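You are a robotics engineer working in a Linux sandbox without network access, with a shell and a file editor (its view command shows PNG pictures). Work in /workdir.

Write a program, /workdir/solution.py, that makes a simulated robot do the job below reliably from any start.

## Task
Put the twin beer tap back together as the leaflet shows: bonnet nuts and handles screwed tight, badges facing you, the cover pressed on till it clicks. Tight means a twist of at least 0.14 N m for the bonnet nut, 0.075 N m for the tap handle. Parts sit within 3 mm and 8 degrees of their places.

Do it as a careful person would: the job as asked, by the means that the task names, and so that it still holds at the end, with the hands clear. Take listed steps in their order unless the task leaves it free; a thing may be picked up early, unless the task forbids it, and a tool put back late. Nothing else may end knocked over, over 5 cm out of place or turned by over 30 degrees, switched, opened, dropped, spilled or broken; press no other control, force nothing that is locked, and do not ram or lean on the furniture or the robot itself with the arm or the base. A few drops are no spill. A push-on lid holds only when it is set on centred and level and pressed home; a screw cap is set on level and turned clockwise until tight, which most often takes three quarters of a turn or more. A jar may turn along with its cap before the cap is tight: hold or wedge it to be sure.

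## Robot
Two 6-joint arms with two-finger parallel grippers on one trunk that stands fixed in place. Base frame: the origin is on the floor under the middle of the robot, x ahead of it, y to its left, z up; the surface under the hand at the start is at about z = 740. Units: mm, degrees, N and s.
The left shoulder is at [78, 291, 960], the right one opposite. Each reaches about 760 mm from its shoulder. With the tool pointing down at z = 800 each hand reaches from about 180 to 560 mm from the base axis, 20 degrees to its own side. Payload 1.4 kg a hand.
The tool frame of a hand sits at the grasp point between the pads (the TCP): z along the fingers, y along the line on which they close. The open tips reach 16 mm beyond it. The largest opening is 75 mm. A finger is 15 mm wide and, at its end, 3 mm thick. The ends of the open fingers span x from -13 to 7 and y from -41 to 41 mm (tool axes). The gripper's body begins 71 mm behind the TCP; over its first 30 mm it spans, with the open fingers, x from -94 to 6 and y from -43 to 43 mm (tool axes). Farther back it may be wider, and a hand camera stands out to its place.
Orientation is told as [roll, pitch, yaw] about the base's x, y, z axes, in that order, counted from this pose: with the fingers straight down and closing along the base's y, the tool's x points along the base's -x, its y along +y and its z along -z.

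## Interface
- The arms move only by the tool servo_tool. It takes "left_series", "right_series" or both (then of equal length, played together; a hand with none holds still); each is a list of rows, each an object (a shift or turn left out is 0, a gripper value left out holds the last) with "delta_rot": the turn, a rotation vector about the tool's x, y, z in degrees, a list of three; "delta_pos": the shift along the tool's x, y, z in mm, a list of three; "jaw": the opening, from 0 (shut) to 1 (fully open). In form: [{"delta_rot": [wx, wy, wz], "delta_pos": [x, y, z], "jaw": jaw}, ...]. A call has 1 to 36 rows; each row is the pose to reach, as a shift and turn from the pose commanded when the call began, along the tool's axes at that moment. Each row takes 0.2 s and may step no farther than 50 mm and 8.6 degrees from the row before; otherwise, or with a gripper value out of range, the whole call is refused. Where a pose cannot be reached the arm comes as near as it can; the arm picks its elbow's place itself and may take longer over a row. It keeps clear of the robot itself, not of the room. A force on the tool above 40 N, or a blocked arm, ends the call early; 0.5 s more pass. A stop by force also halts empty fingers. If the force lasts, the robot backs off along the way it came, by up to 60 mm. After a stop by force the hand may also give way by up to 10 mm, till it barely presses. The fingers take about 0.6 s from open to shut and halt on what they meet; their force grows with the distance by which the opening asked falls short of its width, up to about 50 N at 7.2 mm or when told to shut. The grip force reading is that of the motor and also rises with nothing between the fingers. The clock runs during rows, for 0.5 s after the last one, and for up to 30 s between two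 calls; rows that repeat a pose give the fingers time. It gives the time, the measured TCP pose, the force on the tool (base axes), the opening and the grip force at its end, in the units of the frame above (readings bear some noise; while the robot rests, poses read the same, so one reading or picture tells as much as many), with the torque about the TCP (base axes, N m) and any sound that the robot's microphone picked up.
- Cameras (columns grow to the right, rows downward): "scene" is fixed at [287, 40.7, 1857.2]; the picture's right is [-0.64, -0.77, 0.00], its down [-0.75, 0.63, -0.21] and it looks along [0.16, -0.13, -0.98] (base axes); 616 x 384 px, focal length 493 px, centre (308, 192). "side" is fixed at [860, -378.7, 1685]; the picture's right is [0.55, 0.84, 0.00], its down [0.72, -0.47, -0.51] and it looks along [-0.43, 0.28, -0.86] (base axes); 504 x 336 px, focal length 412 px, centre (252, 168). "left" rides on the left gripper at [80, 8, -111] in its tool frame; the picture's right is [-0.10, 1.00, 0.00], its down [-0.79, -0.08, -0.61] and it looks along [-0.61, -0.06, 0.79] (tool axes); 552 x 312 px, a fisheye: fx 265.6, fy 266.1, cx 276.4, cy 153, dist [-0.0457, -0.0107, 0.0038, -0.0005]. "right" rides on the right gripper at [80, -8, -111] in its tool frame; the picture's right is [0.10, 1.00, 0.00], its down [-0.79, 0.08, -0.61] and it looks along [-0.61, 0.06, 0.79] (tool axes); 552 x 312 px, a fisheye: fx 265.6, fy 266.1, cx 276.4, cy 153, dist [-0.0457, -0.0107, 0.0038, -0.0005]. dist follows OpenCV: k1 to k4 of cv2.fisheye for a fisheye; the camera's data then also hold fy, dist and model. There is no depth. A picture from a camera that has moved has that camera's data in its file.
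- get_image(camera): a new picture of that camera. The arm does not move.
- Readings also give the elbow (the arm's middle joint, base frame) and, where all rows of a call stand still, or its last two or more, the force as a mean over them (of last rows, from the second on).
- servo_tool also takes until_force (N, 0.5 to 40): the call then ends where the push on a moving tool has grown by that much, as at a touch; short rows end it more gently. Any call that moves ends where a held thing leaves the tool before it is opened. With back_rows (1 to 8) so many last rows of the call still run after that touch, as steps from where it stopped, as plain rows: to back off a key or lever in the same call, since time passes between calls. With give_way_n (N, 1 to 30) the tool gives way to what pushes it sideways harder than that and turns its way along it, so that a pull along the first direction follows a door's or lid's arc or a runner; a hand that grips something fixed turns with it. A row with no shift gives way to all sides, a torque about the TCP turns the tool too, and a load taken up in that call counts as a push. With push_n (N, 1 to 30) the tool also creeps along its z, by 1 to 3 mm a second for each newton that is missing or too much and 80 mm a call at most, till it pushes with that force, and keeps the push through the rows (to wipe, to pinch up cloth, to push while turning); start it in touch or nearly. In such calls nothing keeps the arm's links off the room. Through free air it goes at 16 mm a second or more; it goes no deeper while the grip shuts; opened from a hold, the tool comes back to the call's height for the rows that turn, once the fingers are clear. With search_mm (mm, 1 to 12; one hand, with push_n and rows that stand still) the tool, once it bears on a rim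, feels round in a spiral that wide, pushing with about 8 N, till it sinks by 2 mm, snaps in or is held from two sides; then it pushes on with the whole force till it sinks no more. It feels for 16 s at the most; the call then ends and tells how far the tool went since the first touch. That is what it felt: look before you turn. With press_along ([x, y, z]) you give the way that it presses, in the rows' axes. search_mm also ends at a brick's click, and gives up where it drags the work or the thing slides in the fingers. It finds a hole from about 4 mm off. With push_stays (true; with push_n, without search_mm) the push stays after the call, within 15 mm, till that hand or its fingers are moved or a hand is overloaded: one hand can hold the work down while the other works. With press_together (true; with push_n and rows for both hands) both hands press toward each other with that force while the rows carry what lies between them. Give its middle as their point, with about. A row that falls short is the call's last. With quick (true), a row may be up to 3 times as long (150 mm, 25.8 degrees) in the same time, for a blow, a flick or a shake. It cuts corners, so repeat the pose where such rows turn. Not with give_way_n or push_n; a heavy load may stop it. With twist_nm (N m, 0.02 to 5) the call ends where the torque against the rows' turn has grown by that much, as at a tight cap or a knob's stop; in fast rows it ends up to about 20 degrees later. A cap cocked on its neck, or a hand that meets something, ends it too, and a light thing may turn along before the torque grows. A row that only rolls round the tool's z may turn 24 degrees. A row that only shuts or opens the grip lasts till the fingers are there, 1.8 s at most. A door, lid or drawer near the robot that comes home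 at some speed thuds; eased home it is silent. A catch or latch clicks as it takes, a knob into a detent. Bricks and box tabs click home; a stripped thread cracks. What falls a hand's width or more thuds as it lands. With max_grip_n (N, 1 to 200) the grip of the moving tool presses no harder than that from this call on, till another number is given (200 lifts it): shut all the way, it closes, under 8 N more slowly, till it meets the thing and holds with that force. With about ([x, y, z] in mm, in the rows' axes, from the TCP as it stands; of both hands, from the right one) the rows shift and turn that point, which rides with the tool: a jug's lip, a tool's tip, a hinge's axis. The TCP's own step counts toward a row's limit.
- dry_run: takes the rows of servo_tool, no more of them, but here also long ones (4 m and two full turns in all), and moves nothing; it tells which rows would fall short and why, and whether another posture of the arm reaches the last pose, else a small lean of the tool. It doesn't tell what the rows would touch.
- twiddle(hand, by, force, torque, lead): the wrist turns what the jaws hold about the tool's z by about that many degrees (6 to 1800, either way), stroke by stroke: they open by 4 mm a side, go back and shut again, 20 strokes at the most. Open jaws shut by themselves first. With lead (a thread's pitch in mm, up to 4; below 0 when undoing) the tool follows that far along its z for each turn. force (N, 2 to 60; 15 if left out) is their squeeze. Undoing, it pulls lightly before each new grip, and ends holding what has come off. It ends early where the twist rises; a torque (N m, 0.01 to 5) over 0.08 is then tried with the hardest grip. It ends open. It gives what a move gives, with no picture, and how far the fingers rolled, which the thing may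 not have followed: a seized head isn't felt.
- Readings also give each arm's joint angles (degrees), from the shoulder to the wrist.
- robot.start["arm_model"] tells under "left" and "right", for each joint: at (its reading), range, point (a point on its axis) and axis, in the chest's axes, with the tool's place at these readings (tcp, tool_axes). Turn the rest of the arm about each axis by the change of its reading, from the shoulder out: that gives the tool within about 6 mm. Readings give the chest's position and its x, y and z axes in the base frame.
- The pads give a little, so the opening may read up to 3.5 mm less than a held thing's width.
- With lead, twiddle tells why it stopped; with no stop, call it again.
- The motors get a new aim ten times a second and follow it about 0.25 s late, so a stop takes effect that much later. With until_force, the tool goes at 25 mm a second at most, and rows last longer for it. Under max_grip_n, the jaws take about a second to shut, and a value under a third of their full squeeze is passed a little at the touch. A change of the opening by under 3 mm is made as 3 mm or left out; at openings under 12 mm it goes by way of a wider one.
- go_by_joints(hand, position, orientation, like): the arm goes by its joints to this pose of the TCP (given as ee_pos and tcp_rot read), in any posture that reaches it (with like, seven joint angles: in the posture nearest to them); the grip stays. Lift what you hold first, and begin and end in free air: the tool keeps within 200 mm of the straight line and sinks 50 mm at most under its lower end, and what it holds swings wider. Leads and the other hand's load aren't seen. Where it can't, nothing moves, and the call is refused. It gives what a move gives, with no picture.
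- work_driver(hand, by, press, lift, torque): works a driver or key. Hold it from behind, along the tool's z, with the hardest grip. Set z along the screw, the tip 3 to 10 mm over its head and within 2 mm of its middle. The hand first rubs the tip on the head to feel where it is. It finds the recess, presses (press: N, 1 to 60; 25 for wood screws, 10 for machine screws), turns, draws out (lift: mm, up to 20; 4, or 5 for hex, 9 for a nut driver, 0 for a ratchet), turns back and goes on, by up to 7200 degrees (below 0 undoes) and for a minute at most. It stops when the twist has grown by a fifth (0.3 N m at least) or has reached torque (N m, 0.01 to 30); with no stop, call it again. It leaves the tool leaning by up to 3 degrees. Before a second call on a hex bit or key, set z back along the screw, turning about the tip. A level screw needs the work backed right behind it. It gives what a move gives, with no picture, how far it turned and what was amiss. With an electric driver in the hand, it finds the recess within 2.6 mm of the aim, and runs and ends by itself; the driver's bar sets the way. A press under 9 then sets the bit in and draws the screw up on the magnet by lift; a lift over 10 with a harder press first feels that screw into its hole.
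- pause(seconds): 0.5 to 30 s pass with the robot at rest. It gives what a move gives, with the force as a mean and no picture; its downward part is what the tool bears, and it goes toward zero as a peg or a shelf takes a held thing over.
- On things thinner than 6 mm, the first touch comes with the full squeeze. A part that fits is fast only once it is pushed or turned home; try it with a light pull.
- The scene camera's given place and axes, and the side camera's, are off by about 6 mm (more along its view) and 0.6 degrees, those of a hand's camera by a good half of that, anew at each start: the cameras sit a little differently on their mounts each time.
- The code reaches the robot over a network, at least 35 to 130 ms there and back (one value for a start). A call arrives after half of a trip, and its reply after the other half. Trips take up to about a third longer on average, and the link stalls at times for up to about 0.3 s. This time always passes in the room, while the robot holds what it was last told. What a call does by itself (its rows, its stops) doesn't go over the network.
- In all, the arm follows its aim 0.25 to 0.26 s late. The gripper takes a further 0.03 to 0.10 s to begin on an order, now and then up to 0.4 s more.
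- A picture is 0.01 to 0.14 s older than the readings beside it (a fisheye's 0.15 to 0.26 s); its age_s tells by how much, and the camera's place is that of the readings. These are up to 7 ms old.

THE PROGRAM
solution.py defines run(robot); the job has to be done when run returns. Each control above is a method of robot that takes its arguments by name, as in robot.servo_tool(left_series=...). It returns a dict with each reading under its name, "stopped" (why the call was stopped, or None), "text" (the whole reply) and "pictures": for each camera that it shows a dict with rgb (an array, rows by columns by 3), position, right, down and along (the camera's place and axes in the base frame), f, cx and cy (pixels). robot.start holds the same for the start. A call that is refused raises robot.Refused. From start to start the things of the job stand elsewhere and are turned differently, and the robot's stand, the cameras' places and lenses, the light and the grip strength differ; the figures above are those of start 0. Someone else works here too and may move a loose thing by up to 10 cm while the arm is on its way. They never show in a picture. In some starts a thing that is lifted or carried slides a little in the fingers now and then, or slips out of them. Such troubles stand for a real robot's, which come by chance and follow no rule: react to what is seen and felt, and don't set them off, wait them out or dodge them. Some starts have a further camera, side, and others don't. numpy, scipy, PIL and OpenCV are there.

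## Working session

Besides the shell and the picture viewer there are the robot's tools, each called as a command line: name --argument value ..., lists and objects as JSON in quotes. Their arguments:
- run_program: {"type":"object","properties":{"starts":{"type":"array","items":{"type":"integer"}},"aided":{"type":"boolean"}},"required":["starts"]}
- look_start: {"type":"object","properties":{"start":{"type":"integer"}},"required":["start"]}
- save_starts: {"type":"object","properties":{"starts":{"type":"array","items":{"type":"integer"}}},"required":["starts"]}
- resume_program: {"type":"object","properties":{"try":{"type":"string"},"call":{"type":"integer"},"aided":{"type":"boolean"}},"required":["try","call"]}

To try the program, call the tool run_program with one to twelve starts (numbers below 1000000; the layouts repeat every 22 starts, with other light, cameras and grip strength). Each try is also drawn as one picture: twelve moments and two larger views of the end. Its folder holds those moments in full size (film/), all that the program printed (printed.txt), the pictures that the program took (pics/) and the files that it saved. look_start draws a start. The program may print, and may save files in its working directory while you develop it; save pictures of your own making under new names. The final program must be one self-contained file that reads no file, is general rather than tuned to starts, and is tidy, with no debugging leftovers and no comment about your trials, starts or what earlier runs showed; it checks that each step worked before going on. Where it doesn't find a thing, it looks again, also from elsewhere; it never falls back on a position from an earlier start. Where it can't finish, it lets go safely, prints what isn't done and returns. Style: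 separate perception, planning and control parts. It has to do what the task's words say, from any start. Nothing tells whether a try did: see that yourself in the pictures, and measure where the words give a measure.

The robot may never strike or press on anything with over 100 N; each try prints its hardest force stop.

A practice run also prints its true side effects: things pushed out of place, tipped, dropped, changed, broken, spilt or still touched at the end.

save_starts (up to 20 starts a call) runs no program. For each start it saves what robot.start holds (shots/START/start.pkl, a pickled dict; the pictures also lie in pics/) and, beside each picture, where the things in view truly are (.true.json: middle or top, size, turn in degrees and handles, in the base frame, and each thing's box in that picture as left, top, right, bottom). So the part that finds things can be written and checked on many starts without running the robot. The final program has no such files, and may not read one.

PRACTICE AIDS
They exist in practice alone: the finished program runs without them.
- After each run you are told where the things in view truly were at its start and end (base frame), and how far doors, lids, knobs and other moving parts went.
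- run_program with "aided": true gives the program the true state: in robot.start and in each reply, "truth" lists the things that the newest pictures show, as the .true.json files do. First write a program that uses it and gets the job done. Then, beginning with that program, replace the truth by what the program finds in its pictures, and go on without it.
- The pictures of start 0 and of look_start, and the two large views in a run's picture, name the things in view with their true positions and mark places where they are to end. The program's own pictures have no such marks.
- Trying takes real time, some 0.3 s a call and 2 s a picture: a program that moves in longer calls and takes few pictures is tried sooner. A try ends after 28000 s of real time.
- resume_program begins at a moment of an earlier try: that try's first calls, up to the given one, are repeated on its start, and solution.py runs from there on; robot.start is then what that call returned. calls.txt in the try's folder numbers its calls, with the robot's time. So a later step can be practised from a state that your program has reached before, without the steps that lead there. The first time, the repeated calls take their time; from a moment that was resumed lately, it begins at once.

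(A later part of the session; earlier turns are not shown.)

```bash
cd /workdir; cat src/r_carry.py; sed -n 1,183p src/t_job.py
```

```text
# ----------------------------------------------------------------------------
# Control: taking a part, carrying it and setting it in place
# ----------------------------------------------------------------------------

DRAG_PUSH = 5.0


class Carry:
    """One part on its way, from the grasp to the release. Heights are those of its foot over its place."""

    FEELING = [(0, 0), (0, 0), (-1.2, 0), (1.2, 0), (0, 1), (0, -1), (-2.4, 0), (2.4, 0), (-1.2, -1), (1.2, 1),
               (-1.2, 1), (1.2, -1), (-3.6, 0), (3.6, 0)]
    ASTRAY = 9.0  # A part this far off its line is beside its place, and is not pushed on.

    def __init__(self, cell, part, route, fussy):
        self.cell, self.survey, self.arm = cell, cell.survey, cell.arms[route.pick.side]
        self.least_fit = 0.46 if fussy and part.kind is not LEVER else 0.4
        self.part, self.kind, self.pick, self.place = part, part.kind, route.pick, route.place
        self.drift = np.zeros(3)
        self.taken = self.at_seat = False
        self.aim_at("tap", self.place)

    def aim_at(self, base, place):
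        """Makes the part's place that of this Hold, to be found by way of the thing `base`."""
        self.base, self.place = base, place
        self.target = self.survey.pose(base).inv @ place.tool @ place.grasp.pose.inv

    @property
    def pose(self):
        return self.survey.pose("part")

    @property
    def holding(self):
        return self.survey.holder is not None and self.arm.width > self.pick.grasp.width - 4.5

    def look(self, fresh=False, carried=False, unseen=0.0):
        """Takes a picture and fits the part and the fixed things to it; gives the part's fit, or `unseen`."""
        survey, picture, clutter = self.survey, self.cell.picture(self.arm.side), self.cell.clutter(self.part)
        if not survey.holder:
            fits = survey.improve(picture, survey.known + ["part"], clutter)
        elif self.holding:
            fits = {"part": survey.check_hold(picture, fresh, carried), **survey.improve(picture, survey.known, clutter)}
        else:
            raise Trouble("the %s slipped out of the fingers" % self.kind.name)
        snap(picture, self.survey, fits, self.kind)  # DBG
        rep(self)  # DBG
        return fits.get("part", unseen)

    def approach(self, pictures):
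        """Brings the open fingers round the part, checking on the way that it is still there."""
        arm, survey, pick, part = self.arm, self.survey, self.pick, self.part
        frame = pick.tool @ pick.grasp.pose.inv
        if part.kind in LOOSE_KINDS:
            guesses = [(frame, [3, 3, 0.4, 1, 1, 6] if part.still else [3, 3, 2, 5, 5, 5])]
        else:
            guesses = [(frame @ Pose(R=ry(lean)), [2, 2, 0.5, 2, 2, 2]) for lean in RACK_LEANS[part.kind]]
        survey.follow(part.kind.shape, *guesses[0])
        survey.refind(guesses, pictures, self.cell.clutter(part))
        self.cell.park(self.cell.other(arm))
        arm.travel(arm.joints_for(pick.tool.shifted(pick.access)), self.cell.room(arm), pick.opening)
        for share in (1.0, 0.4):
            arm.move((self.pose @ pick.grasp.pose).shifted(share * pick.access), within=3)
            if self.look(unseen=1.0) < self.least_fit:
                raise Trouble("the %s is no longer where it was" % part.kind.name)
        tool = self.pose @ pick.grasp.pose
        arm.move(tool.shifted(0.1 * pick.access), within=1.0)
        arm.move(tool, within=1.2, step=3)
        return tool

    def drag(self, pictures):
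        """Presses the shut fingertips on the part and draws it over the table; gives the place where it should be now."""
        arm, tool, tip = self.arm, self.approach(pictures), SHUT_TIPS.mean(0)
        end = self.place.tool.shifted(tool.p - self.pick.tool.p)
        way = (tool.toward(end, share) for share in (0, *np.linspace(0, 1, 30), 1))
        line = [tool, *itertools.takewhile(arm.reaches, way)]
        arm.send([arm.aim_for(pose, -DRAG_PUSH * UP, pose(tip)) for pose in line])
        arm.withdraw(line[-1], self.place.access)
        self.survey.strained(arm.side, 1)
        self.part.match, shift = 0.5, line[-1](tip) - tool(tip)
        self.survey.jolt(np.concatenate([self.part.surface + share * shift for share in (0.5, 1)]))
        return self.pose.shifted(shift)

    def take(self, pictures):
        arm, survey, grasp, kind = self.arm, self.survey, self.pick.grasp, self.kind
        tool = self.approach(pictures)
        arm.grip(0)
        dbg("gripped", arm.width, grasp.width)  # DBG
        if not -3.0 < arm.width - grasp.width < 2.5:
            arm.grip(self.pick.opening)
            arm.withdraw(tool, self.pick.access)
            raise Trouble("the fingers missed the %s" % kind.name)
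        self.cell.parts.remove(self.part)
        self.taken = True
        survey.hand_over(arm.side)
        survey.loosen_grip([1, 3, 1, 5, 4, 4] if kind is BADGE else [0.5, 3, 0.5, 3, 1, 3])
        survey.observe(lambda x: nudged_pose(survey.part_pose, survey.state("part", x))(grasp.centred)[:, 1],
                       [0.3] * len(grasp.centred))
        heights = np.linspace(0, kind.height, 5)
        arm.load = placed(np.array([(0, 0, z, kind.radius + 1) for z in heights]), survey.held)
        for offset in self.pick.legs:
            arm.withdraw(tool, offset)
        if self.look(fresh=True, carried=True) < self.least_fit - 0.05:
            raise Trouble("the %s lies askew in the fingers" % kind.name)

    def tool_for(self, pose):
        """The pose of the tool that gives the held part this one, or, if the arm cannot do that, at least its foot."""
        held, planned = self.survey.held, self.place.tool.R
        wanted = swing(planned @ held.axis, pose.axis) @ planned if self.kind in LOOSE_KINDS else pose.R @ held.R.T
        for share in np.linspace(1, 0, 11):
            R = rotation(share * turn_of(wanted @ planned.T)) @ planned
            tool = Pose(pose.p - R @ held.p, R)
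            if self.arm.reaches(tool):
                break
        return tool

    @property
    def seat(self):
        return self.survey.pose(self.base) @ self.target

    @property
    def height(self):
        return self.pose.p[2] - self.seat.p[2]

    def station(self, height, ahead=0.0, tilt=0.0, across=0.0):
        """The part's pose near its place; `ahead` is away from the hand's camera, and a tilt lowers the near edge."""
        onward = unit((self.place.tool.axis - self.place.tool.R[:, 0]) * [1, 1, 0])
        sideways = cross(UP, onward)
        return self.seat.shifted(height * UP + ahead * onward + across * sideways).turned(rotation(-tilt * sideways))

    def bring(self):
        self.arm.travel(self.arm.joints_for(self.tool_for(self.station(self.place.rise))), self.cell.room(self.arm))
        self.look(carried=True)

    def hover(self, *station, within=1.2):
        """Holds the part at a station in free air, looking until the pictures agree."""
        self.drift = np.zeros(3)
        for _ in range(3):
            self.arm.move(self.tool_for(self.station(*station)))
            self.look()
            if norm((self.pose.p - self.station(*station).p) * [1, 1, 0.4]) < within:
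                break

    def stroke(self, keys):
        """Runs through (rows, pose of the part, downward push) in one go, and looks where the part has got to."""
        aims = [self.arm.aim]
        for rows, pose, push in keys:
            start, goal = aims[-1], self.arm.aim_for(self.tool_for(pose.shifted(-self.drift)), -push * UP, pose.p)
            aims += [start.toward(goal, (k + 1) / rows) for k in range(rows)]
        self.arm.send(aims[1:])
        self.survey.strained(self.arm.side, 2)
        self.look()

    def drag_in(self, edge, tilt, lead, across, sway=3.0, pull=4.0):
        """Sets the part down tilted and a little too far, and drags it back, swaying, till its low edge is caught."""
        self.hover(edge + 5, lead, tilt, across, within=2.0)
        keys = [(4, self.station(edge - 3, lead, tilt, across), 0.0)]
        for k, share in enumerate(np.minimum(np.arange(1, 9) / 6, 1)):
            keys.append((2, self.station(edge - 3 - share, lead - (lead + pull) * share, tilt, sway * (-1) ** k), 3 * share))
        for k, share in enumerate(np.linspace(1, 0, 7)):
            lean = tilt * max(0, 1.2 * share - 0.2)
            keys.append((2, self.station(edge - 4, -pull * share, lean, sway * share * (-1) ** k), 3.0))
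        self.stroke(keys)

    def work_down(self, height, sway=2.0, rows=24, ahead=0.0, across=0.0):
        """Lowers the part to this height while circling, so that it finds its way past edges."""
        start, keys = self.height, []
        for k in range(1, rows + 1):
            x, y, _ = circle(6)[k % 6] * sway * min(1.0, (rows - k) / 6)
            keys.append((1, self.station(start + (height - start) * min(1.0, 1.5 * k / rows), ahead + x, 0, across + y), 0.0))
        self.stroke(keys)

    def lift_to(self, height):
        self.arm.glide(self.tool_for(self.station(height)), step=3)
        self.survey.strained(self.arm.side, 1)

    def pass_edge(self, edge, ahead, across):
        """Tries to get the part's foot past an edge at this height; tells whether it did."""
        tilt = ENTRY_TILTS.get(self.kind)
        past = edge - (2.3 if tilt else 4.0)
        dbg("TRY edge", self.kind.name, ahead, across)  # DBG
        if tilt:
            self.drag_in(edge, tilt, (0.4 if self.kind is SEAT_RING else 1.5) + ahead, across)
        else:
            self.hover(edge + 3, ahead, 0, across, within=1.0)
            self.work_down(edge - 5.5, 1.5, 18, ahead, across)
        if self.height > past and (self.height < edge - 0.8 or self.kind is LEVER) and not self.fingers_on_rim(edge):
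            self.work_down(max(edge - 8, -1), 1.5, 18)
        return self.fingers_on_rim(edge) or self.height < past and norm(self.aside) < self.ASTRAY

    def fingers_on_rim(self, edge):
        """Whether a seat ring is centred in its neck, though the fingertips keep it from going deeper."""
        depth = edge - self.height
        return self.kind is SEAT_RING and depth > 0.8 and norm(self.aside) < min(0.8 * depth, 1.5)

    @property
    def aside(self):
        """How far the part's foot is off the line on which it should come down."""
        return (self.pose.p - self.station(self.height).p) * [1, 1, 0]

    def lower(self, height, slack):
        """Works the part down till it is within `slack` of this height, making up for the arm's drifting off the line."""
        for deeper, sway in ((1, 2), (4, 3), (7, 3), (7, 4)):
            dbg("TRY lower", self.kind.name, height, deeper, self.drift)  # DBG
            self.work_down(height - deeper, sway)
            if self.height < height + slack or norm(self.aside) > self.ASTRAY:
                break
            self.drift = np.clip(self.drift + 0.8 * self.aside * (norm(self.aside) > 1.5), -6, 6)

    def insert(self):
        """Sets the part on its seat or on the start of its thread, feeling for the way ever farther from the likely one."""
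        kind = self.kind
        edge, self.at_seat = ENTRY_HEIGHTS[kind] - SEAT_HEIGHTS[kind], True
        for ahead, across in self.FEELING[:8 if kind is SEAT_RING else None]:
            if kind is NUT:
                self.hover(edge - kind.height + 7, ahead, 0, across)
                self.lower(edge - kind.height - 4, 3.0)
                entered = self.height < edge - kind.height - 1
            else:
                entered = self.pass_edge(edge, ahead, across)
            if entered:
                if kind is NUT:
                    self.hover(THREAD_LENGTH + 6)
                if kind not in (COVER, SEAT_RING):
                    goal = {NUT: THREAD_LENGTH - 2, HANDLE: THREAD_LENGTH, FRICTION_RING: 2.0}.get(kind, 0.0)
                    self.lower(goal, 3.0 if kind is NUT else 2.5)
                on_the_rim = kind is NUT and self.height > THREAD_LENGTH + 1.3 and norm(self.aside) > 3
                if self.height < (edge - 9 if kind is FRICTION_RING else TOO_HIGH[kind] + 2) and not on_the_rim:
                    return
            self.lift_to(edge + 8 - kind.height * (kind is NUT))
        raise Trouble("the %s does not go into its place" % kind.name)

    def set_down(self):
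        """Lowers the part on to the table."""
        self.hover(6.0, within=2.5)
        self.arm.glide(self.tool_for(self.station(0.5)), step=3)

    def give_up(self, side):
        """Takes a part that is still held away from its place, and leaves it where it can be taken again."""
        if self.holding and norm(self.aside) < 30:
            self.arm.withdraw(self.arm.pose, UP * max(0.0, self.place.rise - self.height))
        if self.holding:
            self.at_seat = False
            if self.kind in LOOSE_KINDS:
                self.lay_down()
            else:
                self.put_back(side)
            self.release()

    def put_back(self, side):
        """Sets a lever or a badge back into the rack on the board of this side."""
        rack, depth = self.cell.racked[self.kind, side], RACK_DEPTHS[self.kind]
        self.aim_at(side + " board", self.pick)
        self.target = min((racked(self.kind, side) @ turn for turn in symmetries_of(self.kind, False, 180)),
                          key=lambda pose: norm(pose.R - self.target.R))
        self.bring()
        for ahead, across in self.FEELING:
            if self.pass_edge(depth, ahead, across):
                self.lower(0.0, 2.5)
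                break
            self.lift_to(depth + 8)
        self.cell.parts.append(rack)

    def lay_down(self):
        """Takes the part to a free spot on the table, or back, in the attitude in which it was found."""
        arm, held, room = self.arm, self.survey.held, self.cell.room(self.arm)
        reach, options = Reach(self.survey, arm.side, room), [(6.0, self.pick.tool.shifted(2 * UP))]
        for spot, turn in itertools.product(free_spots(self.survey, room, self.kind, arm.side), range(0, 360, 20)):
            R = rz(turn) @ self.pick.tool.R
            lowest = (held(np.concatenate(self.kind.shape.hulls)) @ R.T)[:, 2].min()
            tool = Pose(spot + UP * max(2 - lowest, FINGER_TIP + 3), R)
            options.append((reach.along(tool, [45 * UP], arm.width + 12) + reach.posture(tool), tool))
        for cost, tool in sorted(options, key=first)[:8]:
            if cost < np.inf:
                with suppress(Trouble):
                    arm.travel(arm.joints_for(tool.shifted(45 * UP)), room)
                    arm.glide(tool, step=6)
                    break
            if not self.holding:
                break

    def release(self):
        """Opens the fingers and draws the hand away."""
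        arm, tool = self.arm, self.arm.pose
        self.survey.hand_over(None)
        arm.grip(self.place.opening)
        arm.load = np.zeros((0, 4))
        upright_handle = self.kind is HANDLE and self.pose.axis[2] > 0.7
        arm.withdraw(tool, -50 * tool.axis if upright_handle else self.place.access)
        self.survey.strained(arm.side, 1)
        self.survey.loosen("part", [1, 1, 1.5, 3, 3, 3])


# ----------------------------------------------------------------------------
# The job
# ----------------------------------------------------------------------------

STEPS = [(COVER, "left")] + [(kind, side) for kind in (SEAT_RING, LEVER, FRICTION_RING, NUT, HANDLE, BADGE) for side in SIDES]


class Job:
    """Works through the leaflet's steps."""

    SEATED_FIT = {COVER: 0.52, SEAT_RING: 0.54, LEVER: 0.44, FRICTION_RING: 0.56, NUT: 0.44, HANDLE: 0.56, BADGE: 0.56}
    NOT_THE_NECK = 0.72  # An empty neck may fit the seat ring's model nearly this well.
    RING_HIDDEN = 0.3  # Less red than this shows at the friction ring's place once the nut is over it.

    def __init__(self, cell):
        self.cell, self.survey = cell, cell.survey
        self.steps, self.carry, self.lost_at, self.askew = list(STEPS), None, None, None

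    def routes(self, part, side):
        return Routes(self.survey, [arm.side for arm in self.cell.usable], self.cell.room_to_plan(part), part, side)

    def choose_route(self, part, side, may_rest):
        """The part's best route; but where two tries to take it have failed, the third is to drag it elsewhere."""
        routes = self.routes(part, side)
        if not part.guided and self.cell.mishaps_at(part) % 3 == 2 and (drag := routes.by_dragging()).cost < np.inf:
            self.cell.awkward.append(part.middle)
            return drag
        return routes.best(may_rest)

    def follow(self, part, pictures, route, fussy):
        """Moves a part along its route."""
        cell = self.cell
        dbg("Route", part.kind.name[:4], route.purpose, route.cost, (route.pick.side, round(angle(route.pick.tool.axis, -UP)), round(angle(route.place.tool.axis, -UP))), self.survey.pose("tap").inv(part.middle).round(), round(part.tilt))  # DBG
        self.carry = carry = Carry(cell, part, route, fussy)
        if route.purpose == "drag":
            end = carry.drag(pictures)
            cell.parts.append(Part(part.kind, end, 0.7))
            cell.setbacks.append((None, end))
            self.lost_at = (part.pose.p + end.p) / 2
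            return
        carry.take(pictures)
        carry.bring()
        if route.purpose == "rest":
            carry.set_down()
            carry.release()
            cell.parts.append(Part(part.kind, carry.pose))
            return
        try:
            carry.insert()
        except Trouble:
            if carry.holding:
                raise
        carry.release()

    def make_room(self, points, wanted=None):
        """Moves a loose part that lies close to these points on to a free spot; tells whether there was one to move."""
        gaps = [(Solids(part.solids()).distance(points).min(), part) for part in self.cell.parts
                if part is not wanted and part.kind in LOOSE_KINDS and part.match > 0.55]
        for gap, guess in sorted(gaps, key=first):
            part, pictures = self.cell.inspect(guess) if gap < 22 else (None, [])
            route = self.routes(part, "left").aside() if part else Route()
            if route.cost < np.inf:
                self.follow(part, pictures, route, False)
                return True
        return False

    def move_part(self, kind, side, may_rest, fussy):
        """Moves a part on to its seat, or else prepares for that by one move; tells whether it is on its seat."""
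        cell, wanted = self.cell, sum(other is kind for other, _ in self.steps)
        self.carry = None
        try:
            part, pictures = (self.askew, []) if self.askew else cell.find(kind, side, wanted, self.lost_at)
        except Hopeless:
            if self.lost_at is not None and self.make_room(self.lost_at + 15 * circle(6)):
                return False
            raise
        self.lost_at = self.askew = None
        route = self.choose_route(part, side, may_rest)
        if (route.cost == np.inf or route.purpose == "drag" or cell.mishaps_at(part)) and self.make_room(part.surface, part):
            return False
        if route.cost == np.inf:
            dbg("Route", kind.name[:4], "inf", self.survey.pose("tap").inv(part.middle).round(), round(part.tilt))  # DBG
            cell.awkward.append(part.middle)
            cell.setbacks.append((None, part.pose))
            raise Trouble("no hand can take the %s from where it lies" % kind.name)
        self.follow(part, pictures, route, fussy)
        return route.purpose == "fit"

    def sits_askew(self, kind, side, fussy):
        pose, seat = self.survey.pose("part"), self.survey.pose("tap") @ seat_of(kind, side)
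        most_tilt = 15 if kind is LEVER else 7 if kind is BADGE and fussy else 9
        return pose.p[2] - seat.p[2] > TOO_HIGH[kind] or angle(pose.axis, UP) > most_tilt

    def check_seat(self, kind, side, fussy):
        """Makes sure that the part which was let go sits on its seat, or on the start of its thread."""
        cell, survey, least = self.cell, self.survey, self.SEATED_FIT[kind]
        fit = self.carry.look() if self.carry else 0.0
        sure = self.NOT_THE_NECK if kind is SEAT_RING else least + 0.08
        if fit < sure or kind in (NUT, BADGE) or self.sits_askew(kind, side, fussy):
            proper = (survey.pose("tap") @ seat_of(kind, side)).shifted(THREAD_LENGTH * UP * (kind in (NUT, HANDLE)))
            guesses = [(proper, [0.6, 0.6, 2, 3, 3, 3])]
            if norm((survey.pose("part").p - proper.p) * [1, 1, 0.4]) < 30:
                guesses.append((survey.pose("part"), [2, 2, 3, 6, 6, 6]))
            cell.parts.append(expected := Part(kind, guesses[-1][0]))
            try:
                pictures = cell.close_views(expected)
            finally:
                cell.parts.remove(expected)
            fit = survey.refind(guesses, pictures, cell.clutter()) if pictures else fit
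            pictures and (snap(pictures[-1], survey, {"part": fit}, kind), rep(self.carry or expected, cell, proper))  # DBG
            if kind is SEAT_RING and pictures and not top_is_light(survey.pose("part"), pictures):
                dbg("DARK TOP", fit)  # DBG
                least = sure
            if kind is NUT and pictures:
                ring = Part(FRICTION_RING, survey.pose("tap") @ seat_of(FRICTION_RING, side))
                dbg("RED", colour_share(ring, pictures))  # DBG
                least = 0.0 if colour_share(ring, pictures) < self.RING_HIDDEN else np.inf
        if fit < least:
            raise Astray("the %s is not on its place" % kind.name)
        if fit >= self.SEATED_FIT[kind] and self.sits_askew(kind, side, fussy):
            self.askew = Part(kind, survey.pose("part"), guided=True)
            cell.parts.append(self.askew)
            raise Astray("the %s sits askew" % kind.name)

    def let_go(self, side):
        """After a mishap: sets down what is still held, frees the hands, and notes where to look for the part.

        Tells whether the part may have stayed on its seat.
        """
        carry, cell, on_seat = self.carry, self.cell, False
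        if carry:
            cell.setbacks.append((carry.arm.side, (carry.place if carry.taken else carry.pick).tool))
            if not carry.taken:
                cell.awkward.append(carry.part.middle)
                carry.part.match = 0.5 if carry.kind in LOOSE_KINDS else 1.0
            with suppress(Trouble):
                carry.give_up(side)
            on_seat, self.lost_at = carry.at_seat, carry.pose.p
        self.carry = None
        self.survey.hand_over(None)
        for arm in cell.arms.values():
            arm.back_off()
        return on_seat

    def fasten(self, kind, side):
        if kind is COVER:
            Fastening(self.cell, kind, side).press()
        elif kind in (NUT, HANDLE):
            Fastening(self.cell, kind, side).screw()

    def fit(self, kind, side):
        """Does one step of the leaflet, trying again after mishaps."""
        moves, mishaps, on_seat = 0, 0, False
        while moves + mishaps < 24:
            try:
                on_seat = on_seat or self.move_part(kind, side, moves <= mishaps // 3, mishaps < 4)
                if not on_seat:
                    moves += 1
                    continue
                self.check_seat(kind, side, mishaps < 2)
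                self.carry = self.lost_at = None
                self.fasten(kind, side)
                self.survey.mount(kind, side)
                self.cell.setbacks.clear()
                return
            except Trouble as trouble:
                dbg("TROUBLE", kind.name, side, trouble)  # DBG
                mishaps += 1
                on_seat = (self.let_go(side) or on_seat) and not isinstance(trouble, Astray)
                if isinstance(trouble, Astray) and self.lost_at is None:
                    self.lost_at = self.survey.pose("part").p
                if isinstance(trouble, Hopeless):
                    raise
        raise Trouble("the %s could not be brought to its place" % kind.name)

    def work(self):
        while self.steps:
            dbg("STEP", self.steps[0][0].name, self.steps[0][1])  # DBG
            self.fit(*self.steps[0])
            del self.steps[0]
            checkpoint(self, len(self.steps))  # DBG
```

```bash
cd /workdir; ls runs/111_start161; grep -n "" runs/111_start161/printed.txt | cut -c1-230 | head -70; cat dev/t25.py; tail -30 runs/111_start161/calls.txt | cut -c1-200; ls /tmp/*.txt
```

```text
calls.txt
film
film.png
log.txt
pics
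printed.txt
s_001.png
s_002.png
s_003.png
s_004.png
s_005.png
s_006.png
s_007.png
s_008.png
s_009.png
s_010.png
s_011.png
s_012.png
s_013.png
s_014.png
s_015.png
s_016.png
s_017.png
s_018.png
s_019.png
s_020.png
s_021.png
s_022.png
snaps.pkl
solution.py
from t16 import *
def say(r):
    return '%s%.1f%s%d/%d'%(r.purpose[0].upper()*(r.purpose!='fit'),r.cost,r.pick.side[0],angle(r.pick.tool.axis,-UP),angle(r.place.tool.axis,-UP)) if r.pick else 'NO'
for s in map(int,sys.argv[1:]):
    np.random.seed(s);S,parts=scene(s);[setattr(p,"guided",p.kind in (LEVER,BADGE)) for p in parts];t0=time.time();out=[];tap=S.pose('tap')
    for k in ORDER:
        for side in SIDES[:1 if k is COVER else 2]:
            mine=[p for p in parts if p.kind is k]
            if not mine:continue
            p=max(mine,key=lambda p:tap.inv(p.middle)[1]*sign_of(side));parts.remove(p)
            room=Room(S.solids()+[x for q in parts for x in q.solids()]);o=[];t1=time.time()
            for n in range(4):
                r=Routes(S,SIDES,room,p,side).best(n==0);o.append(say(r))
                if r.purpose=='fit':break
                p=Part(k,p.pose.shifted(r.place.tool(SHUT_TIPS.mean(0))-r.pick.tool(SHUT_TIPS.mean(0))) if r.purpose=='drag' else r.place.tool@r.place.grasp.pose.inv);o[-1]+='%s t%d'%(tap.inv(p.middle)[:2].astype(int).tolist(),p.tilt)
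            if len(o)>1 or r.cost>3:out.append('%s(%.0fs) %s |'%(k.name[:2],time.time()-t1,' > '.join(o)))
            S.shapes['tap']=Shape(*S.shapes['tap'].pieces,Fixed(k.shape,seat_of(k,side)))
    print(s,'%.0fs'%(time.time()-t0),' '.join(out),flush=True)
578 817.4 s servo_tool
579 818.6 s servo_tool
580 820.2 s servo_tool
581 820.3 s get_image
582 824.0 s servo_tool
583 824.0 s get_image
584 825.6 s servo_tool
585 825.7 s get_image
586 827.2 s servo_tool
587 828.2 s servo_tool
588 828.3 s get_image
589 829.9 s servo_tool
590 830.0 s get_image
591 834.8 s servo_tool
592 834.9 s get_image
593 837.5 s servo_tool
594 838.5 s servo_tool
595 838.6 s get_image
596 840.3 s servo_tool
597 840.4 s get_image
598 842.0 s servo_tool
599 843.0 s servo_tool
600 843.0 s get_image
601 847.9 s servo_tool
602 848.0 s get_image
603 854.2 s servo_tool
604 854.3 s get_image
605 856.4 s servo_tool
606 858.2 s servo_tool
607 858.3 s get_image
/tmp/a.txt
/tmp/after_a.txt
/tmp/after_b.txt
/tmp/b.txt
/tmp/before_a.txt
/tmp/before_b.txt
/tmp/mem.txt
/tmp/mon.txt
/tmp/n.txt
/tmp/o.txt
/tmp/p1.txt
/tmp/p2.txt
/tmp/p_a.txt
/tmp/p_b.txt
/tmp/slips.txt
```

```bash
cd /workdir; grep -n "" runs/111_start161/log.txt | cut -c1-230 | head -60; nproc
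```

```text
1:tap [593.36, -148.42, 1.82] 0.54
2:align ['scene'] [[179.0, 240.0]] 0.74
3:improve scene doubt 1.7 ['tap'] [[159.0, 241.0]]
4:left board [495.45, 136.41, -5.64] 0.54
5:right board [483.19, -436.0, 0.7] 0.38
6:leaflet [725.86, -225.35, -11.62] 0.86 [722.88, -227.57, -11.36]
7:wall 1 [690.0]
8:wall -1 [690.0]
9:  send l 2 to [243.9, 288.5, 1007.8] err [0.0, 0.0, 0.1] [0.0, -0.1, -0.0] F [0.0, 0.5, 0.2] T [0.03, -0.01, 0.01] w 24.0 0.1 {'max_grip_n': 200} stops so far: 4, the hardest at 48 N
10:  send l 2 to [243.9, 288.4, 1007.8] err [0.0, -0.1, 0.1] [0.0, -0.1, -0.0] F [0.2, -0.8, -0.4] T [0.01, 0.0, 0.02] w 74.6 0.0 {'max_grip_n': 200} stops so far: 4, the hardest at 48 N
11:mount left [74.98, 5.94, -107.85]
12:  send l 8 to [423.5, 158.4, 921.7] err [0.7, 1.9, 0.6] [0.1, -0.0, 0.2] F [-6.2, 3.3, -2.2] T [0.03, -0.03, 0.06] w 74.6 0.0  stops so far: 4, the hardest at 48 N
13:  send l 7 to [450.3, -49.1, 940.1] err [-1.1, 0.3, 1.0] [0.0, 0.3, -0.0] F [-6.8, 6.5, -3.5] T [-0.02, 0.02, -0.05] w 74.6 0.0  stops so far: 4, the hardest at 48 N
14:  send l 3 to [455.8, -84.9, 923.7] err [0.7, -1.9, 2.3] [-0.1, -0.3, -0.2] F [3.1, -2.5, 1.9] T [0.02, 0.03, -0.05] w 74.6 0.1  stops so far: 4, the hardest at 48 N
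15:  send l 12 to [525.1, -39.6, 902.2] err [0.3, 0.8, 2.4] [0.1, -0.2, 0.4] F [-1.6, 0.2, 1.4] T [0.03, -0.01, 0.03] w 74.6 0.0  stops so far: 4, the hardest at 48 N
16:  send l 6 to [483.8, -83.1, 887.0] err [-1.7, 0.4, -2.5] [0.1, 0.2, -0.3] F [2.1, -1.6, -0.6] T [0.01, 0.05, -0.04] w 74.6 0.1  stops so far: 4, the hardest at 48 N
17:  send l 9 to [491.8, -89.4, 899.2] err [0.2, -0.5, 1.4] [-0.4, -0.5, -0.2] F [-0.2, 0.1, 0.1] T [-0.01, -0.01, -0.03] w 74.6 0.2  stops so far: 4, the hardest at 48 N
18:  send l 13 to [420.6, 155.7, 823.4] err [-1.5, 1.7, -0.9] [0.2, 0.1, 0.1] F [3.8, -1.3, -0.7] T [0.02, 0.07, -0.03] w 74.6 0.0  stops so far: 4, the hardest at 48 N
19:align ['left', 'left', 'left', 'left'] [[99.0, 159.0], [299.0, 461.0], [340.0, 531.0], [327.0, 515.0]] 0.64
20:improve left doubt 2.3 ['tap'] [[87.0, 161.0]]
21:improve left doubt 2.7 ['tap'] [[273.0, 461.0]]
22:improve left doubt 2.1 ['tap'] [[311.0, 532.0]]
23:improve left doubt 2.6 ['tap'] [[297.0, 516.0]]
24:improve left doubt 3.0 ['tap'] [[308.0, 524.0]]
25:improve left doubt 2.0 ['tap'] [[326.0, 549.0]]
26:improve left doubt 2.0 ['tap'] [[103.0, 188.0]]
27:  send l 13 to [248.6, 293.7, 1007.1] err [-0.2, 0.0, -0.3] [0.1, -0.1, -0.1] F [0.0, -0.7, -1.8] T [0.02, -0.03, -0.01] w 74.6 0.1  stops so far: 4, the hardest at 48 N
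28:  send r 2 to [239.0, -290.9, 1006.6] err [-1.2, 0.3, -0.1] [0.2, -0.0, -0.1] F [1.0, -0.5, 0.4] T [0.0, 0.0, -0.01] w 24.3 0.0 {'max_grip_n': 200} stops so far: 4, the hardest at 48 N
29:  send r 2 to [238.9, -290.5, 1006.6] err [-1.3, 0.7, -0.1] [0.1, -0.0, 0.0] F [1.1, 0.3, -0.3] T [-0.05, 0.01, 0.0] w 74.9 0.1 {'max_grip_n': 200} stops so far: 4, the hardest at 48 N
30:mount right [77.33, -7.89, -110.63]
31:  send r 8 to [419.5, -403.9, 917.8] err [-1.7, 2.5, -1.0] [0.4, 0.2, -0.1] F [-4.8, 2.1, -1.3] T [-0.01, -0.02, -0.03] w 74.9 0.0  stops so far: 4, the hardest at 48 N
32:  send r 7 to [441.4, -190.2, 958.7] err [-2.7, 2.4, -2.2] [0.4, 0.4, -0.2] F [4.1, 1.4, 1.5] T [0.0, 0.05, -0.02] w 74.9 0.1  stops so far: 4, the hardest at 48 N
33:  send r 7 to [473.5, -242.5, 917.8] err [-2.6, 0.9, -2.5] [0.1, 0.3, -0.4] F [0.3, -0.4, -0.1] T [-0.05, 0.06, 0.0] w 74.9 0.0  stops so far: 4, the hardest at 48 N
34:  send r 11 to [441.7, -129.5, 896.1] err [-3.3, 1.6, -3.0] [0.4, 0.7, 0.4] F [0.6, 1.4, 0.1] T [0.02, 0.07, 0.01] w 74.9 0.1  stops so far: 4, the hardest at 48 N
35:  send r 6 to [461.8, -183.8, 886.9] err [-2.7, -0.3, -1.8] [0.0, 0.2, -0.5] F [4.0, 1.2, 0.1] T [-0.02, 0.05, -0.07] w 74.9 0.0  stops so far: 4, the hardest at 48 N
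36:  send r 10 to [509.1, -169.9, 921.2] err [0.1, 0.5, 0.6] [0.4, -0.6, -0.1] F [-8.4, -3.6, -2.1] T [0.0, -0.1, 0.0] w 74.9 0.1  stops so far: 4, the hardest at 48 N
37:  send r 14 to [421.3, -400.8, 820.3] err [-1.7, 2.6, -3.3] [0.5, 0.4, 0.7] F [3.8, -1.9, -1.1] T [0.01, 0.04, 0.03] w 74.9 0.0  stops so far: 4, the hardest at 48 N
38:align ['right', 'right', 'right', 'right'] [[285.0, 427.0], [313.0, 471.0], [329.0, 507.0], [375.0, 535.0]] 0.67
39:improve right doubt 2.0 ['tap'] [[255.0, 428.0]]
40:improve right doubt 2.0 ['tap'] [[280.0, 473.0]]
41:improve right doubt 2.3 ['tap'] [[297.0, 505.0]]
42:improve right doubt 2.4 ['tap'] [[338.0, 534.0]]
43:improve right doubt 2.4 ['tap'] [[353.0, 556.0]]
44:improve right doubt 1.9 ['tap'] [[326.0, 578.0]]
45:improve right doubt 2.0 ['tap'] [[210.0, 352.0]]
46:  send r 13 to [239.0, -292.4, 1005.8] err [-1.5, -0.2, -3.1] [0.3, -0.1, 0.0] F [1.0, -0.8, -1.1] T [0.01, -0.02, 0.02] w 74.9 0.1  stops so far: 4, the hardest at 48 N
47:left board [483.83, 125.84, -7.34] 0.84
48:right board [495.43, -419.01, 0.88] 0.48
49:leaflet [709.44, -234.28, -11.92] 0.86 [706.21, -237.08, -11.62]
50:wall 1 [650.0]
51:wall -1 [300.0]
52:improve scene doubt 1.6 ['tap', 'left board', 'right board'] [[158.0, 241.0], [54.0, 72.0], [26.0, 44.0]]
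53:improve left doubt 1.7 ['tap', 'left board', 'right board'] [[126.0, 248.0], [46.0, 76.0], [18.0, 33.0]]
54:improve right doubt 1.5 ['tap', 'left board', 'right board'] [[37.0, 74.0], [39.0, 72.0], [20.0, 27.0]]
55:improve left doubt 1.7 ['tap', 'left board', 'right board'] [[87.0, 160.0], [73.0, 123.0], [20.0, 35.0]]
56:improve left doubt 2.2 ['tap', 'left board', 'right board'] [[273.0, 461.0], [0.0, 0.0], [31.0, 54.0]]
57:improve left doubt 1.9 ['tap', 'left board', 'right board'] [[310.0, 531.0], [0.0, 0.0], [38.0, 67.0]]
58:improve left doubt 2.3 ['tap', 'left board', 'right board'] [[296.0, 516.0], [0.0, 0.0], [16.0, 34.0]]
59:improve left doubt 2.7 ['tap', 'left board', 'right board'] [[307.0, 525.0], [0.0, 0.0], [32.0, 53.0]]
60:improve left doubt 1.9 ['tap', 'left board', 'right board'] [[327.0, 549.0], [0.0, 0.0], [31.0, 53.0]]
2
```

```bash
cd /workdir; n=$(grep -n "^Route" runs/111_start161/log.txt | head -1 | cut -d: -f1); sed -n "$((n-3)),$((n+45))p" runs/111_start161/log.txt | grep -v "^improve" | cut -c1-260; cat src/a_geometry.py | sed -n '/^def forward/,/^def link_balls/p' | head -120
```

```text
measure seat ring [(90, 73, 0.52, 0.46), (40, -37, 0.63, 0.41), (0, -133, 0.39, 0.4)]
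measure bonnet nut [(89, 171, 0.44, 0.35), (92, -9, 0.43, 0.34), (84, 165, 0.31, 0.37), (55, -25, 0.28, 0.33)]
measure cover [(92, -116, 0.42, 0.37), (87, 60, 0.38, 0.36), (0, -130, 0.26, 0.38), (179, -46, 0.27, 0.33)]
Route fric fit 1.75 ('right', 40, 40) [59.0, 193.0, 4.0] 0
  send l 15 to [240.5, 290.3, 1007.7] err [0.2, -1.0, -0.5] [0.3, -0.2, 0.1] F [2.3, -1.3, 1.6] T [0.02, -0.03, -0.02] w 74.6 0.0  stops so far: 4, the hardest at 48 N
  send r 22 to [635.2, 34.2, 806.5] err [-0.5, 2.3, 3.6] [0.6, -0.2, -0.1] F [-6.6, -4.7, 1.3] T [-0.02, 0.0, -0.01] w 34.9 0.1  stops so far: 4, the hardest at 48 N
  send r 2 to [635.2, 33.2, 803.0] err [-0.8, 3.2, 3.3] [0.7, -0.3, -0.0] F [-9.4, -5.1, 2.0] T [0.11, -0.06, 0.05] w 34.9 0.0  stops so far: 4, the hardest at 48 N
CREEP True 0.1
T 1 fricti - fit 0.86 off [132.1, 270.7, -113.7] tilt 1 F [-8, -4, 0]
  send r 3 to [593.2, 10.6, 701.0] err [-43.2, -21.1, -78.8] [-5.5, 11.9, 0.1] F [-13.9, -7.2, 11.6] T [0.21, -0.16, 0.06] w 34.9 0.0  stops so far: 5, the hardest at 81 N / stopped in row 3 (right hand): the force on the tool passed its limit at 81 N (the rea
TROUBLE friction ring right the right hand cannot reach that far
  send r 31 to [585.9, 4.9, 726.7] err [343.9, 305.1, -272.9] [7.2, -27.7, 15.7] F [1.4, 0.2, -4.0] T [-0.02, 0.1, -0.01] w 34.9 0.1  stops so far: 6, the hardest at 81 N / stopped in row 4 (right hand): the force on the tool passed its limit at 40 N (the read
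  send r 18 to [558.7, -137.9, 964.9] err [316.7, 158.4, -37.8] [4.8, -23.1, 9.0] F [-3.8, -1.9, -4.2] T [-0.04, 0.02, 0.05] w 34.9 0.1  stops so far: 7, the hardest at 81 N / stopped in row 18 (right hand): the arm was blocked; the commanded pose is now the m
  send r 12 to [558.3, -137.9, 963.9] err [316.3, 158.4, -38.9] [4.8, -22.8, 9.0] F [-4.6, -2.4, -3.8] T [0.0, 0.01, -0.01] w 34.9 0.0  right hand out of reach, approached as far as the arm can: row 1 (row 1: joint 3, 4 at its end (1 is at the shoulder); short
  send r 12 to [558.3, -137.9, 963.9] err [316.3, 158.4, -38.9] [4.8, -22.8, 9.0] F [-4.4, -1.5, -4.2] T [0.01, 0.01, 0.0] w 34.9 0.1  right hand out of reach, approached as far as the arm can: row 1 (row 1: joint 3, 4 at its end (1 is at the shoulder); short 
  send r 12 to [558.3, -137.9, 963.9] err [316.3, 158.4, -38.9] [4.8, -22.8, 9.0] F [-3.8, -1.8, -4.3] T [-0.01, 0.05, 0.0] w 34.9 0.0  right hand out of reach, approached as far as the arm can: row 1 (row 1: joint 3, 4 at its end (1 is at the shoulder); short
  send r 7 to [557.2, -134.7, 961.7] err [34.3, -161.2, 96.4] [-3.7, 9.5, 7.8] F [-4.8, -1.8, -3.8] T [-0.02, 0.05, 0.01] w 34.9 0.0  right hand out of reach, approached as far as the arm can: row 1 (row 1: joint 3, 4 at its end (1 is at the shoulder); short b
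  send r 7 to [560.2, -93.5, 939.8] err [36.5, -118.3, 75.1] [-3.4, 8.5, 5.8] F [-4.1, -2.6, -5.1] T [0.0, 0.1, 0.05] w 34.9 0.1  right hand out of reach, approached as far as the arm can: row 2 (row 2: joint 3 at its end (1 is at the shoulder); short by 29.0 
  send r 6 to [564.3, -62.2, 928.0] err [40.0, -85.8, 64.4] [-3.0, 5.4, 4.3] F [2.4, 1.9, 3.4] T [0.05, 0.04, 0.06] w 34.9 0.1  right hand out of reach, approached as far as the arm can: row 2 (row 2: joint 3 at its end (1 is at the shoulder); short by 33.0 mm
  send r 7 to [566.5, -57.6, 921.3] err [29.3, -39.8, 57.2] [-2.5, 6.4, -14.9] F [4.8, 2.2, 3.7] T [-0.01, 0.01, -0.06] w 34.9 0.1  right hand out of reach, approached as far as the arm can: row 1 (row 1: joint 3 at its end (1 is at the shoulder); short by 8.0
  send r 7 to [566.9, -52.5, 917.6] err [29.6, -34.5, 53.6] [-2.6, 6.1, -13.9] F [5.8, 1.5, 5.0] T [0.01, 0.01, -0.06] w 34.9 0.0  right hand out of reach, approached as far as the arm can: row 1 (row 1: joint 3 at its end (1 is at the shoulder); short by 7.0 
  send r 7 to [566.6, -50.0, 914.7] err [29.2, -31.9, 50.8] [-2.8, 6.1, -12.7] F [-2.8, -1.2, -0.8] T [-0.05, 0.02, -0.02] w 34.9 0.1  right hand out of reach, approached as far as the arm can: row 1 (row 1: joint 3 at its end (1 is at the shoulder); short by 
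  send r 7 to [560.4, -42.0, 912.3] err [92.1, -57.6, 7.5] [-3.5, 5.4, 7.3] F [-4.8, -2.4, -5.5] T [-0.07, 0.09, 0.02] w 34.9 0.1  right hand out of reach, approached as far as the arm can: row 1 (row 1: joint 3 at its end (1 is at the shoulder); short by 10.0
  send r 7 to [559.5, -32.2, 916.3] err [90.9, -47.6, 12.0] [-2.9, 4.2, 6.8] F [5.4, 2.5, 5.7] T [0.0, -0.07, 0.03] w 34.9 0.2  right hand out of reach, approached as far as the arm can: row 1 (row 1: joint 3 at its end (1 is at the shoulder); short by 9.0 mm 
  send r 8 to [556.1, -25.9, 916.3] err [87.4, -41.0, 12.0] [-3.1, 4.0, 6.0] F [-0.7, -0.3, 0.1] T [0.02, -0.01, 0.03] w 34.9 0.1  right hand out of reach, approached as far as the arm can: row 1 (row 1: joint 3 at its end (1 is at the shoulder); short by 8.0 
  send r 13 to [548.2, -56.9, 936.4] err [304.3, 243.1, -65.4] [3.4, -25.5, 6.8] F [5.1, 3.2, 5.1] T [-0.01, -0.04, -0.02] w 34.9 0.1  right hand out of reach, approached as far as the arm can: row 2 (row 2: joint 3 at its end (1 is at the shoulder); short by 
  send r 12 to [541.4, -68.1, 941.7] err [297.6, 231.7, -60.8] [2.7, -23.6, 6.7] F [-5.0, -3.0, -5.0] T [-0.06, 0.04, -0.02] w 34.9 0.1  right hand out of reach, approached as far as the arm can: row 1 (row 1: joint 3 at its end (1 is at the shoulder); short b
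  send r 12 to [538.0, -74.2, 945.3] err [294.3, 225.4, -57.6] [2.3, -22.6, 6.5] F [-4.7, -1.5, -5.1] T [-0.02, 0.07, 0.0] w 34.9 0.1  right hand out of reach, approached as far as the arm can: row 1 (row 1: joint 3, 4 at its end (1 is at the shoulder); short 
  send r 12 to [540.4, -81.2, 953.0] err [296.8, 218.2, -49.7] [2.3, -23.4, 6.2] F [5.0, 2.6, 5.3] T [0.02, -0.05, -0.04] w 34.9 0.2  right hand out of reach, approached as far as the arm can: row 1 (row 1: joint 3, 4 at its end (1 is at the shoulder); short b
  send r 12 to [539.8, -81.6, 954.3] err [296.3, 217.8, -48.3] [2.4, -23.5, 6.3] F [5.1, 3.6, 4.2] T [-0.05, -0.05, -0.03] w 34.9 0.1  right hand out of reach, approached as far as the arm can: row 1 (row 1: joint 3, 4 at its end (1 is at the shoulder); short 
  send r 12 to [539.7, -82.6, 954.4] err [296.2, 216.8, -48.3] [2.3, -23.4, 6.1] F [3.9, 1.6, 4.7] T [0.0, -0.05, 0.0] w 34.9 0.2  right hand out of reach, approached as far as the arm can: row 1 (row 1: joint 3, 4 at its end (1 is at the shoulder); short by 3
  send r 12 to [540.1, -83.5, 954.3] err [296.6, 215.8, -48.4] [2.3, -23.4, 6.1] F [4.0, 2.5, 3.1] T [-0.04, -0.02, -0.03] w 34.9 0.0  right hand out of reach, approached as far as the arm can: row 1 (row 1: joint 3, 4 at its end (1 is at the shoulder); short 
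  send r 12 to [540.3, -84.5, 954.6] err [296.8, 214.8, -48.1] [2.3, -23.4, 6.1] F [-2.5, -1.2, -2.0] T [0.01, -0.03, -0.07] w 34.9 0.0  right hand out of reach, approached as far as the arm can: row 1 (row 1: joint 3, 4 at its end (1 is at the shoulder); shor
  send r 12 to [540.8, -84.7, 954.6] err [297.3, 214.6, -48.1] [2.3, -23.4, 6.1] F [3.0, 2.2, 2.3] T [-0.03, -0.01, -0.02] w 34.9 0.1  right hand out of reach, approached as far as the arm can: row 1 (row 1: joint 3, 4 at its end (1 is at the shoulder); short 
  send r 9 to [536.3, -82.9, 950.8] err [10.1, -31.5, 19.6] [-2.2, 1.4, -23.0] F [-4.3, -2.7, -5.3] T [-0.03, 0.03, -0.03] w 34.9 0.1  right hand out of reach, approached as far as the arm can: row 1 (row 1: joint 3, 4 at its end (1 is at the shoulder); short 
  send r 9 to [534.4, -78.1, 947.7] err [8.0, -26.6, 16.5] [-2.3, 1.8, -19.4] F [-4.4, -2.4, -6.3] T [-0.07, 0.02, -0.06] w 34.9 0.0  right hand out of reach, approached as far as the arm can: row 1 (row 1: joint 3, 4 at its end (1 is at the shoulder); short b
  send r 8 to [534.4, -75.6, 951.1] err [8.0, -24.1, 20.2] [-1.8, 1.4, -17.8] F [4.1, 2.1, 5.0] T [0.01, 0.0, -0.01] w 34.9 0.1  right hand out of reach, approached as far as the arm can: row 1 (row 1: joint 3, 4 at its end (1 is at the shoulder); short by 10.
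  send r 7 to [535.3, -74.3, 951.1] err [9.2, -79.2, 86.5] [-5.8, 9.7, 2.3] F [5.1, 2.7, 4.0] T [0.02, -0.04, -0.03] w 34.9 0.0  right hand out of reach, approached as far as the arm can: row 1 (row 1: joint 3, 4 at its end (1 is at the shoulder); short by 24.
  send r 7 to [533.8, -74.7, 948.4] err [7.7, -79.6, 83.6] [-6.1, 10.3, 2.3] F [-4.1, -1.9, -3.9] T [-0.02, 0.02, -0.02] w 34.9 0.1  right hand out of reach, approached as far as the arm can: row 1 (row 1: joint 3, 4 at its end (1 is at the shoulder); short by
  send r 7 to [534.5, -72.9, 949.0] err [8.4, -77.8, 84.3] [-6.0, 9.9, 2.5] F [5.8, 2.1, 5.5] T [0.01, -0.06, 0.0] w 34.9 0.1  right hand out of reach, approached as far as the arm can: row 1 (row 1: joint 3, 4 at its end (1 is at the shoulder); short by 23.0 
  send r 7 to [523.2, -55.8, 944.0] err [20.6, -49.5, 12.7] [-2.6, 1.4, 2.3] F [-4.2, -3.1, -6.7] T [-0.01, 0.06, -0.01] w 34.9 0.1  right hand out of reach, approached as far as the arm can: row 1 (row 1: joint 3, 4 at its end (1 is at the shoulder); short by
  send r 7 to [519.5, -44.4, 946.5] err [16.7, -37.9, 15.6] [-2.0, 0.8, 1.6] F [3.1, 3.8, 4.8] T [0.02, -0.03, -0.04] w 34.9 0.1  right hand out of reach, approached as far as the arm can: row 1 (row 1: joint 3, 4 at its end (1 is at the shoulder); short by 24
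  send r 7 to [516.3, -37.0, 945.4] err [13.3, -30.3, 14.7] [-1.6, 0.8, 1.3] F [4.9, 4.0, 5.0] T [0.04, -0.07, 0.06] w 34.9 0.1  right hand out of reach, approached as far as the arm can: row 1 (row 1: joint 3, 4 at its end (1 is at the shoulder); short by 20.
  send r 12 to [515.9, -37.5, 945.2] err [271.2, 263.1, -57.1] [5.3, -21.4, 13.3] F [4.4, 3.7, 4.4] T [0.08, -0.02, 0.03] w 34.9 0.0  right hand out of reach, approached as far as the arm can: row 1 (row 1: joint 3, 4 at its end (1 is at the shoulder); short b
  send r 12 to [516.7, -38.4, 945.1] err [272.0, 262.2, -57.2] [5.3, -21.4, 13.2] F [4.1, 2.8, 3.3] T [0.03, -0.04, 0.0] w 34.9 0.0  right hand out of reach, approached as far as the arm can: row 1 (row 1: joint 3, 4 at its end (1 is at the shoulder); short by
def forward(q, side):
    return arm_chain(q, side)[0]


def inverse(pose, side):
    """Joint angles for a tool pose. For one that is farther than the arm is long, the elbow's lies beyond its limit."""
    s = sign_of(side)
    w = pose.p - HAND * pose.R[:, 2] - CRANK * pose.R[:, 0] - shoulder(side)
    yaw = heading(w)
    M = rz(-yaw) @ pose.R
    pitch = math.atan2(M[0, 2], M[2, 2]) % (2 * math.pi)
    c, n = math.cos(pitch), math.sin(pitch)
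    roll = math.atan2(n * M[2, 1] - c * M[0, 1], c * M[0, 0] - n * M[2, 0])
    out, up = math.hypot(w[0], w[1]) - 20.0 - WRIST * n, w[2] - WRIST * c
    cos_elbow = (out * out + up * up - UPPER_ARM ** 2 - FOREARM ** 2) / (2 * UPPER_ARM * FOREARM)
    elbow = math.acos(max(cos_elbow, -1.0)) if cos_elbow < 1 else 1 - cos_elbow
    lift = math.atan2(out, up) - math.atan2(FOREARM * math.sin(elbow), UPPER_ARM + FOREARM * math.cos(elbow))
    sideways = math.asin(max(-1.0, min(1.0, M[1, 2])))
    q = np.degrees([0.0, lift, elbow, pitch - lift - elbow, s * sideways, -s * roll])
    return q + [-s * yaw, 0, FOREARM_BEND, -FOREARM_BEND, 90, 0]


def jacobian(q, side, point):
    """How a point that rides with the tool moves (mm) and how the tool turns (degrees) for each joint's degree."""
    pose = forward(q, side)
    nudged = [forward(q + 0.01 * axis, side) for axis in np.eye(6)]
    return np.array([np.r_[n(point) - pose(point), turn_of(n.R @ pose.R.T)] for n in nudged]).T / 0.01


def joint_room(q):
    """Degrees left to the nearest joint limit."""
    return float(min((q - JOINT_LOW).min(), (JOINT_HIGH - q).min()))


def hull_planes(points):
    planes = ConvexHull(points).equations
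    return planes[np.unique(planes.round(4), axis=0, return_index=True)[1]]


def circle(count):
    a = np.arange(count) * 2 * np.pi / count
    return np.stack([np.cos(a), np.sin(a), 0 * a], 1)


def line_points(a, b, step):
    count = max(1, round(norm(b - a) / step))
    return a + ((np.arange(count) + 0.5) / count)[:, None] * (b - a), np.tile(unit(b - a), (count, 1))


class Box:
    """A box between two corners; its edges show in pictures unless step is None."""

    def __init__(self, low, high, step=4.0, solid=True, top_only=False):
        low, high = np.minimum(low, high).astype(float), np.maximum(low, high).astype(float)
        corners = np.array([[x, y, z] for x in (low[0], high[0]) for y in (low[1], high[1]) for z in (low[2], high[2])])
        self.hulls = [corners] if solid else []
        self.solids = [hull_planes(hull) for hull in self.hulls]
        lines = [line_points(corners[i], corners[i | bit], step) for i in range(8) for bit in (1, 2, 4)
                 if step and not i & bit and (i & 1 or not top_only)]
        self.lines = [np.concatenate(part) for part in zip(*lines)] if lines else [np.zeros((0, 3))] * 2

    def edges(self, _eye):
        return self.lines


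class Turned:
    """A turned solid. The profile's (radius, height) points run from the foot outward and up to the top."""

    def __init__(self, profile, pose=Pose(), step=2.5, smooth=(), solid=True):
        self.profile, self.pose, self.step = np.array(profile, float), pose, step
        self.runs = np.diff(self.profile, axis=0)
        self.normals = unit(self.runs[:, ::-1] * [1, -1])
        self.hulls = []
        if solid:
            rising = np.flatnonzero(self.runs[:, 1] > 0)
            for group in np.split(rising, np.flatnonzero(np.diff(rising) > 1) + 1):
                levels = self.profile[group[0]:group[-1] + 2]
                self.hulls.append(pose(np.concatenate([circle(12) * r + z * UP for r, z in levels])))
        self.solids = [hull_planes(hull) for hull in self.hulls]
        rings = [(k, circle(max(12, round(2 * np.pi * self.profile[k, 0] / step))))
                 for k in range(1, len(self.profile) - 1)] if step else []
        self.index = np.concatenate([np.full(len(ring), k) for k, ring in rings] or [np.zeros(0, int)])
        self.outward = np.concatenate([ring for _, ring in rings] or [np.zeros((0, 3))])
        self.points = self.outward * self.profile[self.index, :1] + self.profile[self.index, 1:] * UP
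        self.sharp = ~np.isin(self.index, smooth)

    def edges(self, eye):
        """Points and tangents of the creases and the outline as seen from `eye`."""
        if not self.step:
            return self.points, self.points
        eye = self.pose.inv(eye)
        sight = eye - self.points
        sight = np.stack([(sight * self.outward).sum(1), sight[:, 2]], 1)
        below = (sight * self.normals[self.index - 1]).sum(1) > 0
        above = (sight * self.normals[self.index]).sum(1) > 0
        keep = (below != above) | (below & above & self.sharp)
        points, tangents = [self.points[keep]], [self.outward[keep][:, [1, 0, 2]] * [-1, 1, 0]]
        distance, bearing = math.hypot(eye[0], eye[1]) + 1e-9, math.atan2(eye[1], eye[0])
        for start, run, (nr, nz) in zip(self.profile, self.runs, self.normals):
            graze = (nr * start[0] - nz * (eye[2] - start[1])) / (nr * distance) if nr > 0.2 else 2.0
            if abs(graze) < 1 and norm(run) > 0.6 * self.step:
                for a in (bearing + math.acos(graze), bearing - math.acos(graze)):
                    plane = np.array([[math.cos(a), math.sin(a), 0], [0, 0, 1]])
                    line = line_points(start @ plane, (start + run) @ plane, self.step)
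                    points.append(line[0])
                    tangents.append(line[1])
        return self.pose(np.concatenate(points)), np.concatenate(tangents) @ self.pose.R.T


def rod(radius, low, high, pose=Pose(), **options):
    return Turned([(0, low), (radius, low), (radius, high), (0, high)], pose, **options)


class Solids:
    """A set of convex solids, each given by its planes."""

    def __init__(self, solids):
        self.list = list(solids)
        self.planes = np.concatenate(self.list or [np.array([[0, 0, 1, 1e6]])]).astype(np.float32)
        self.starts = np.cumsum([0] + [len(s) for s in self.list[:-1]])
```

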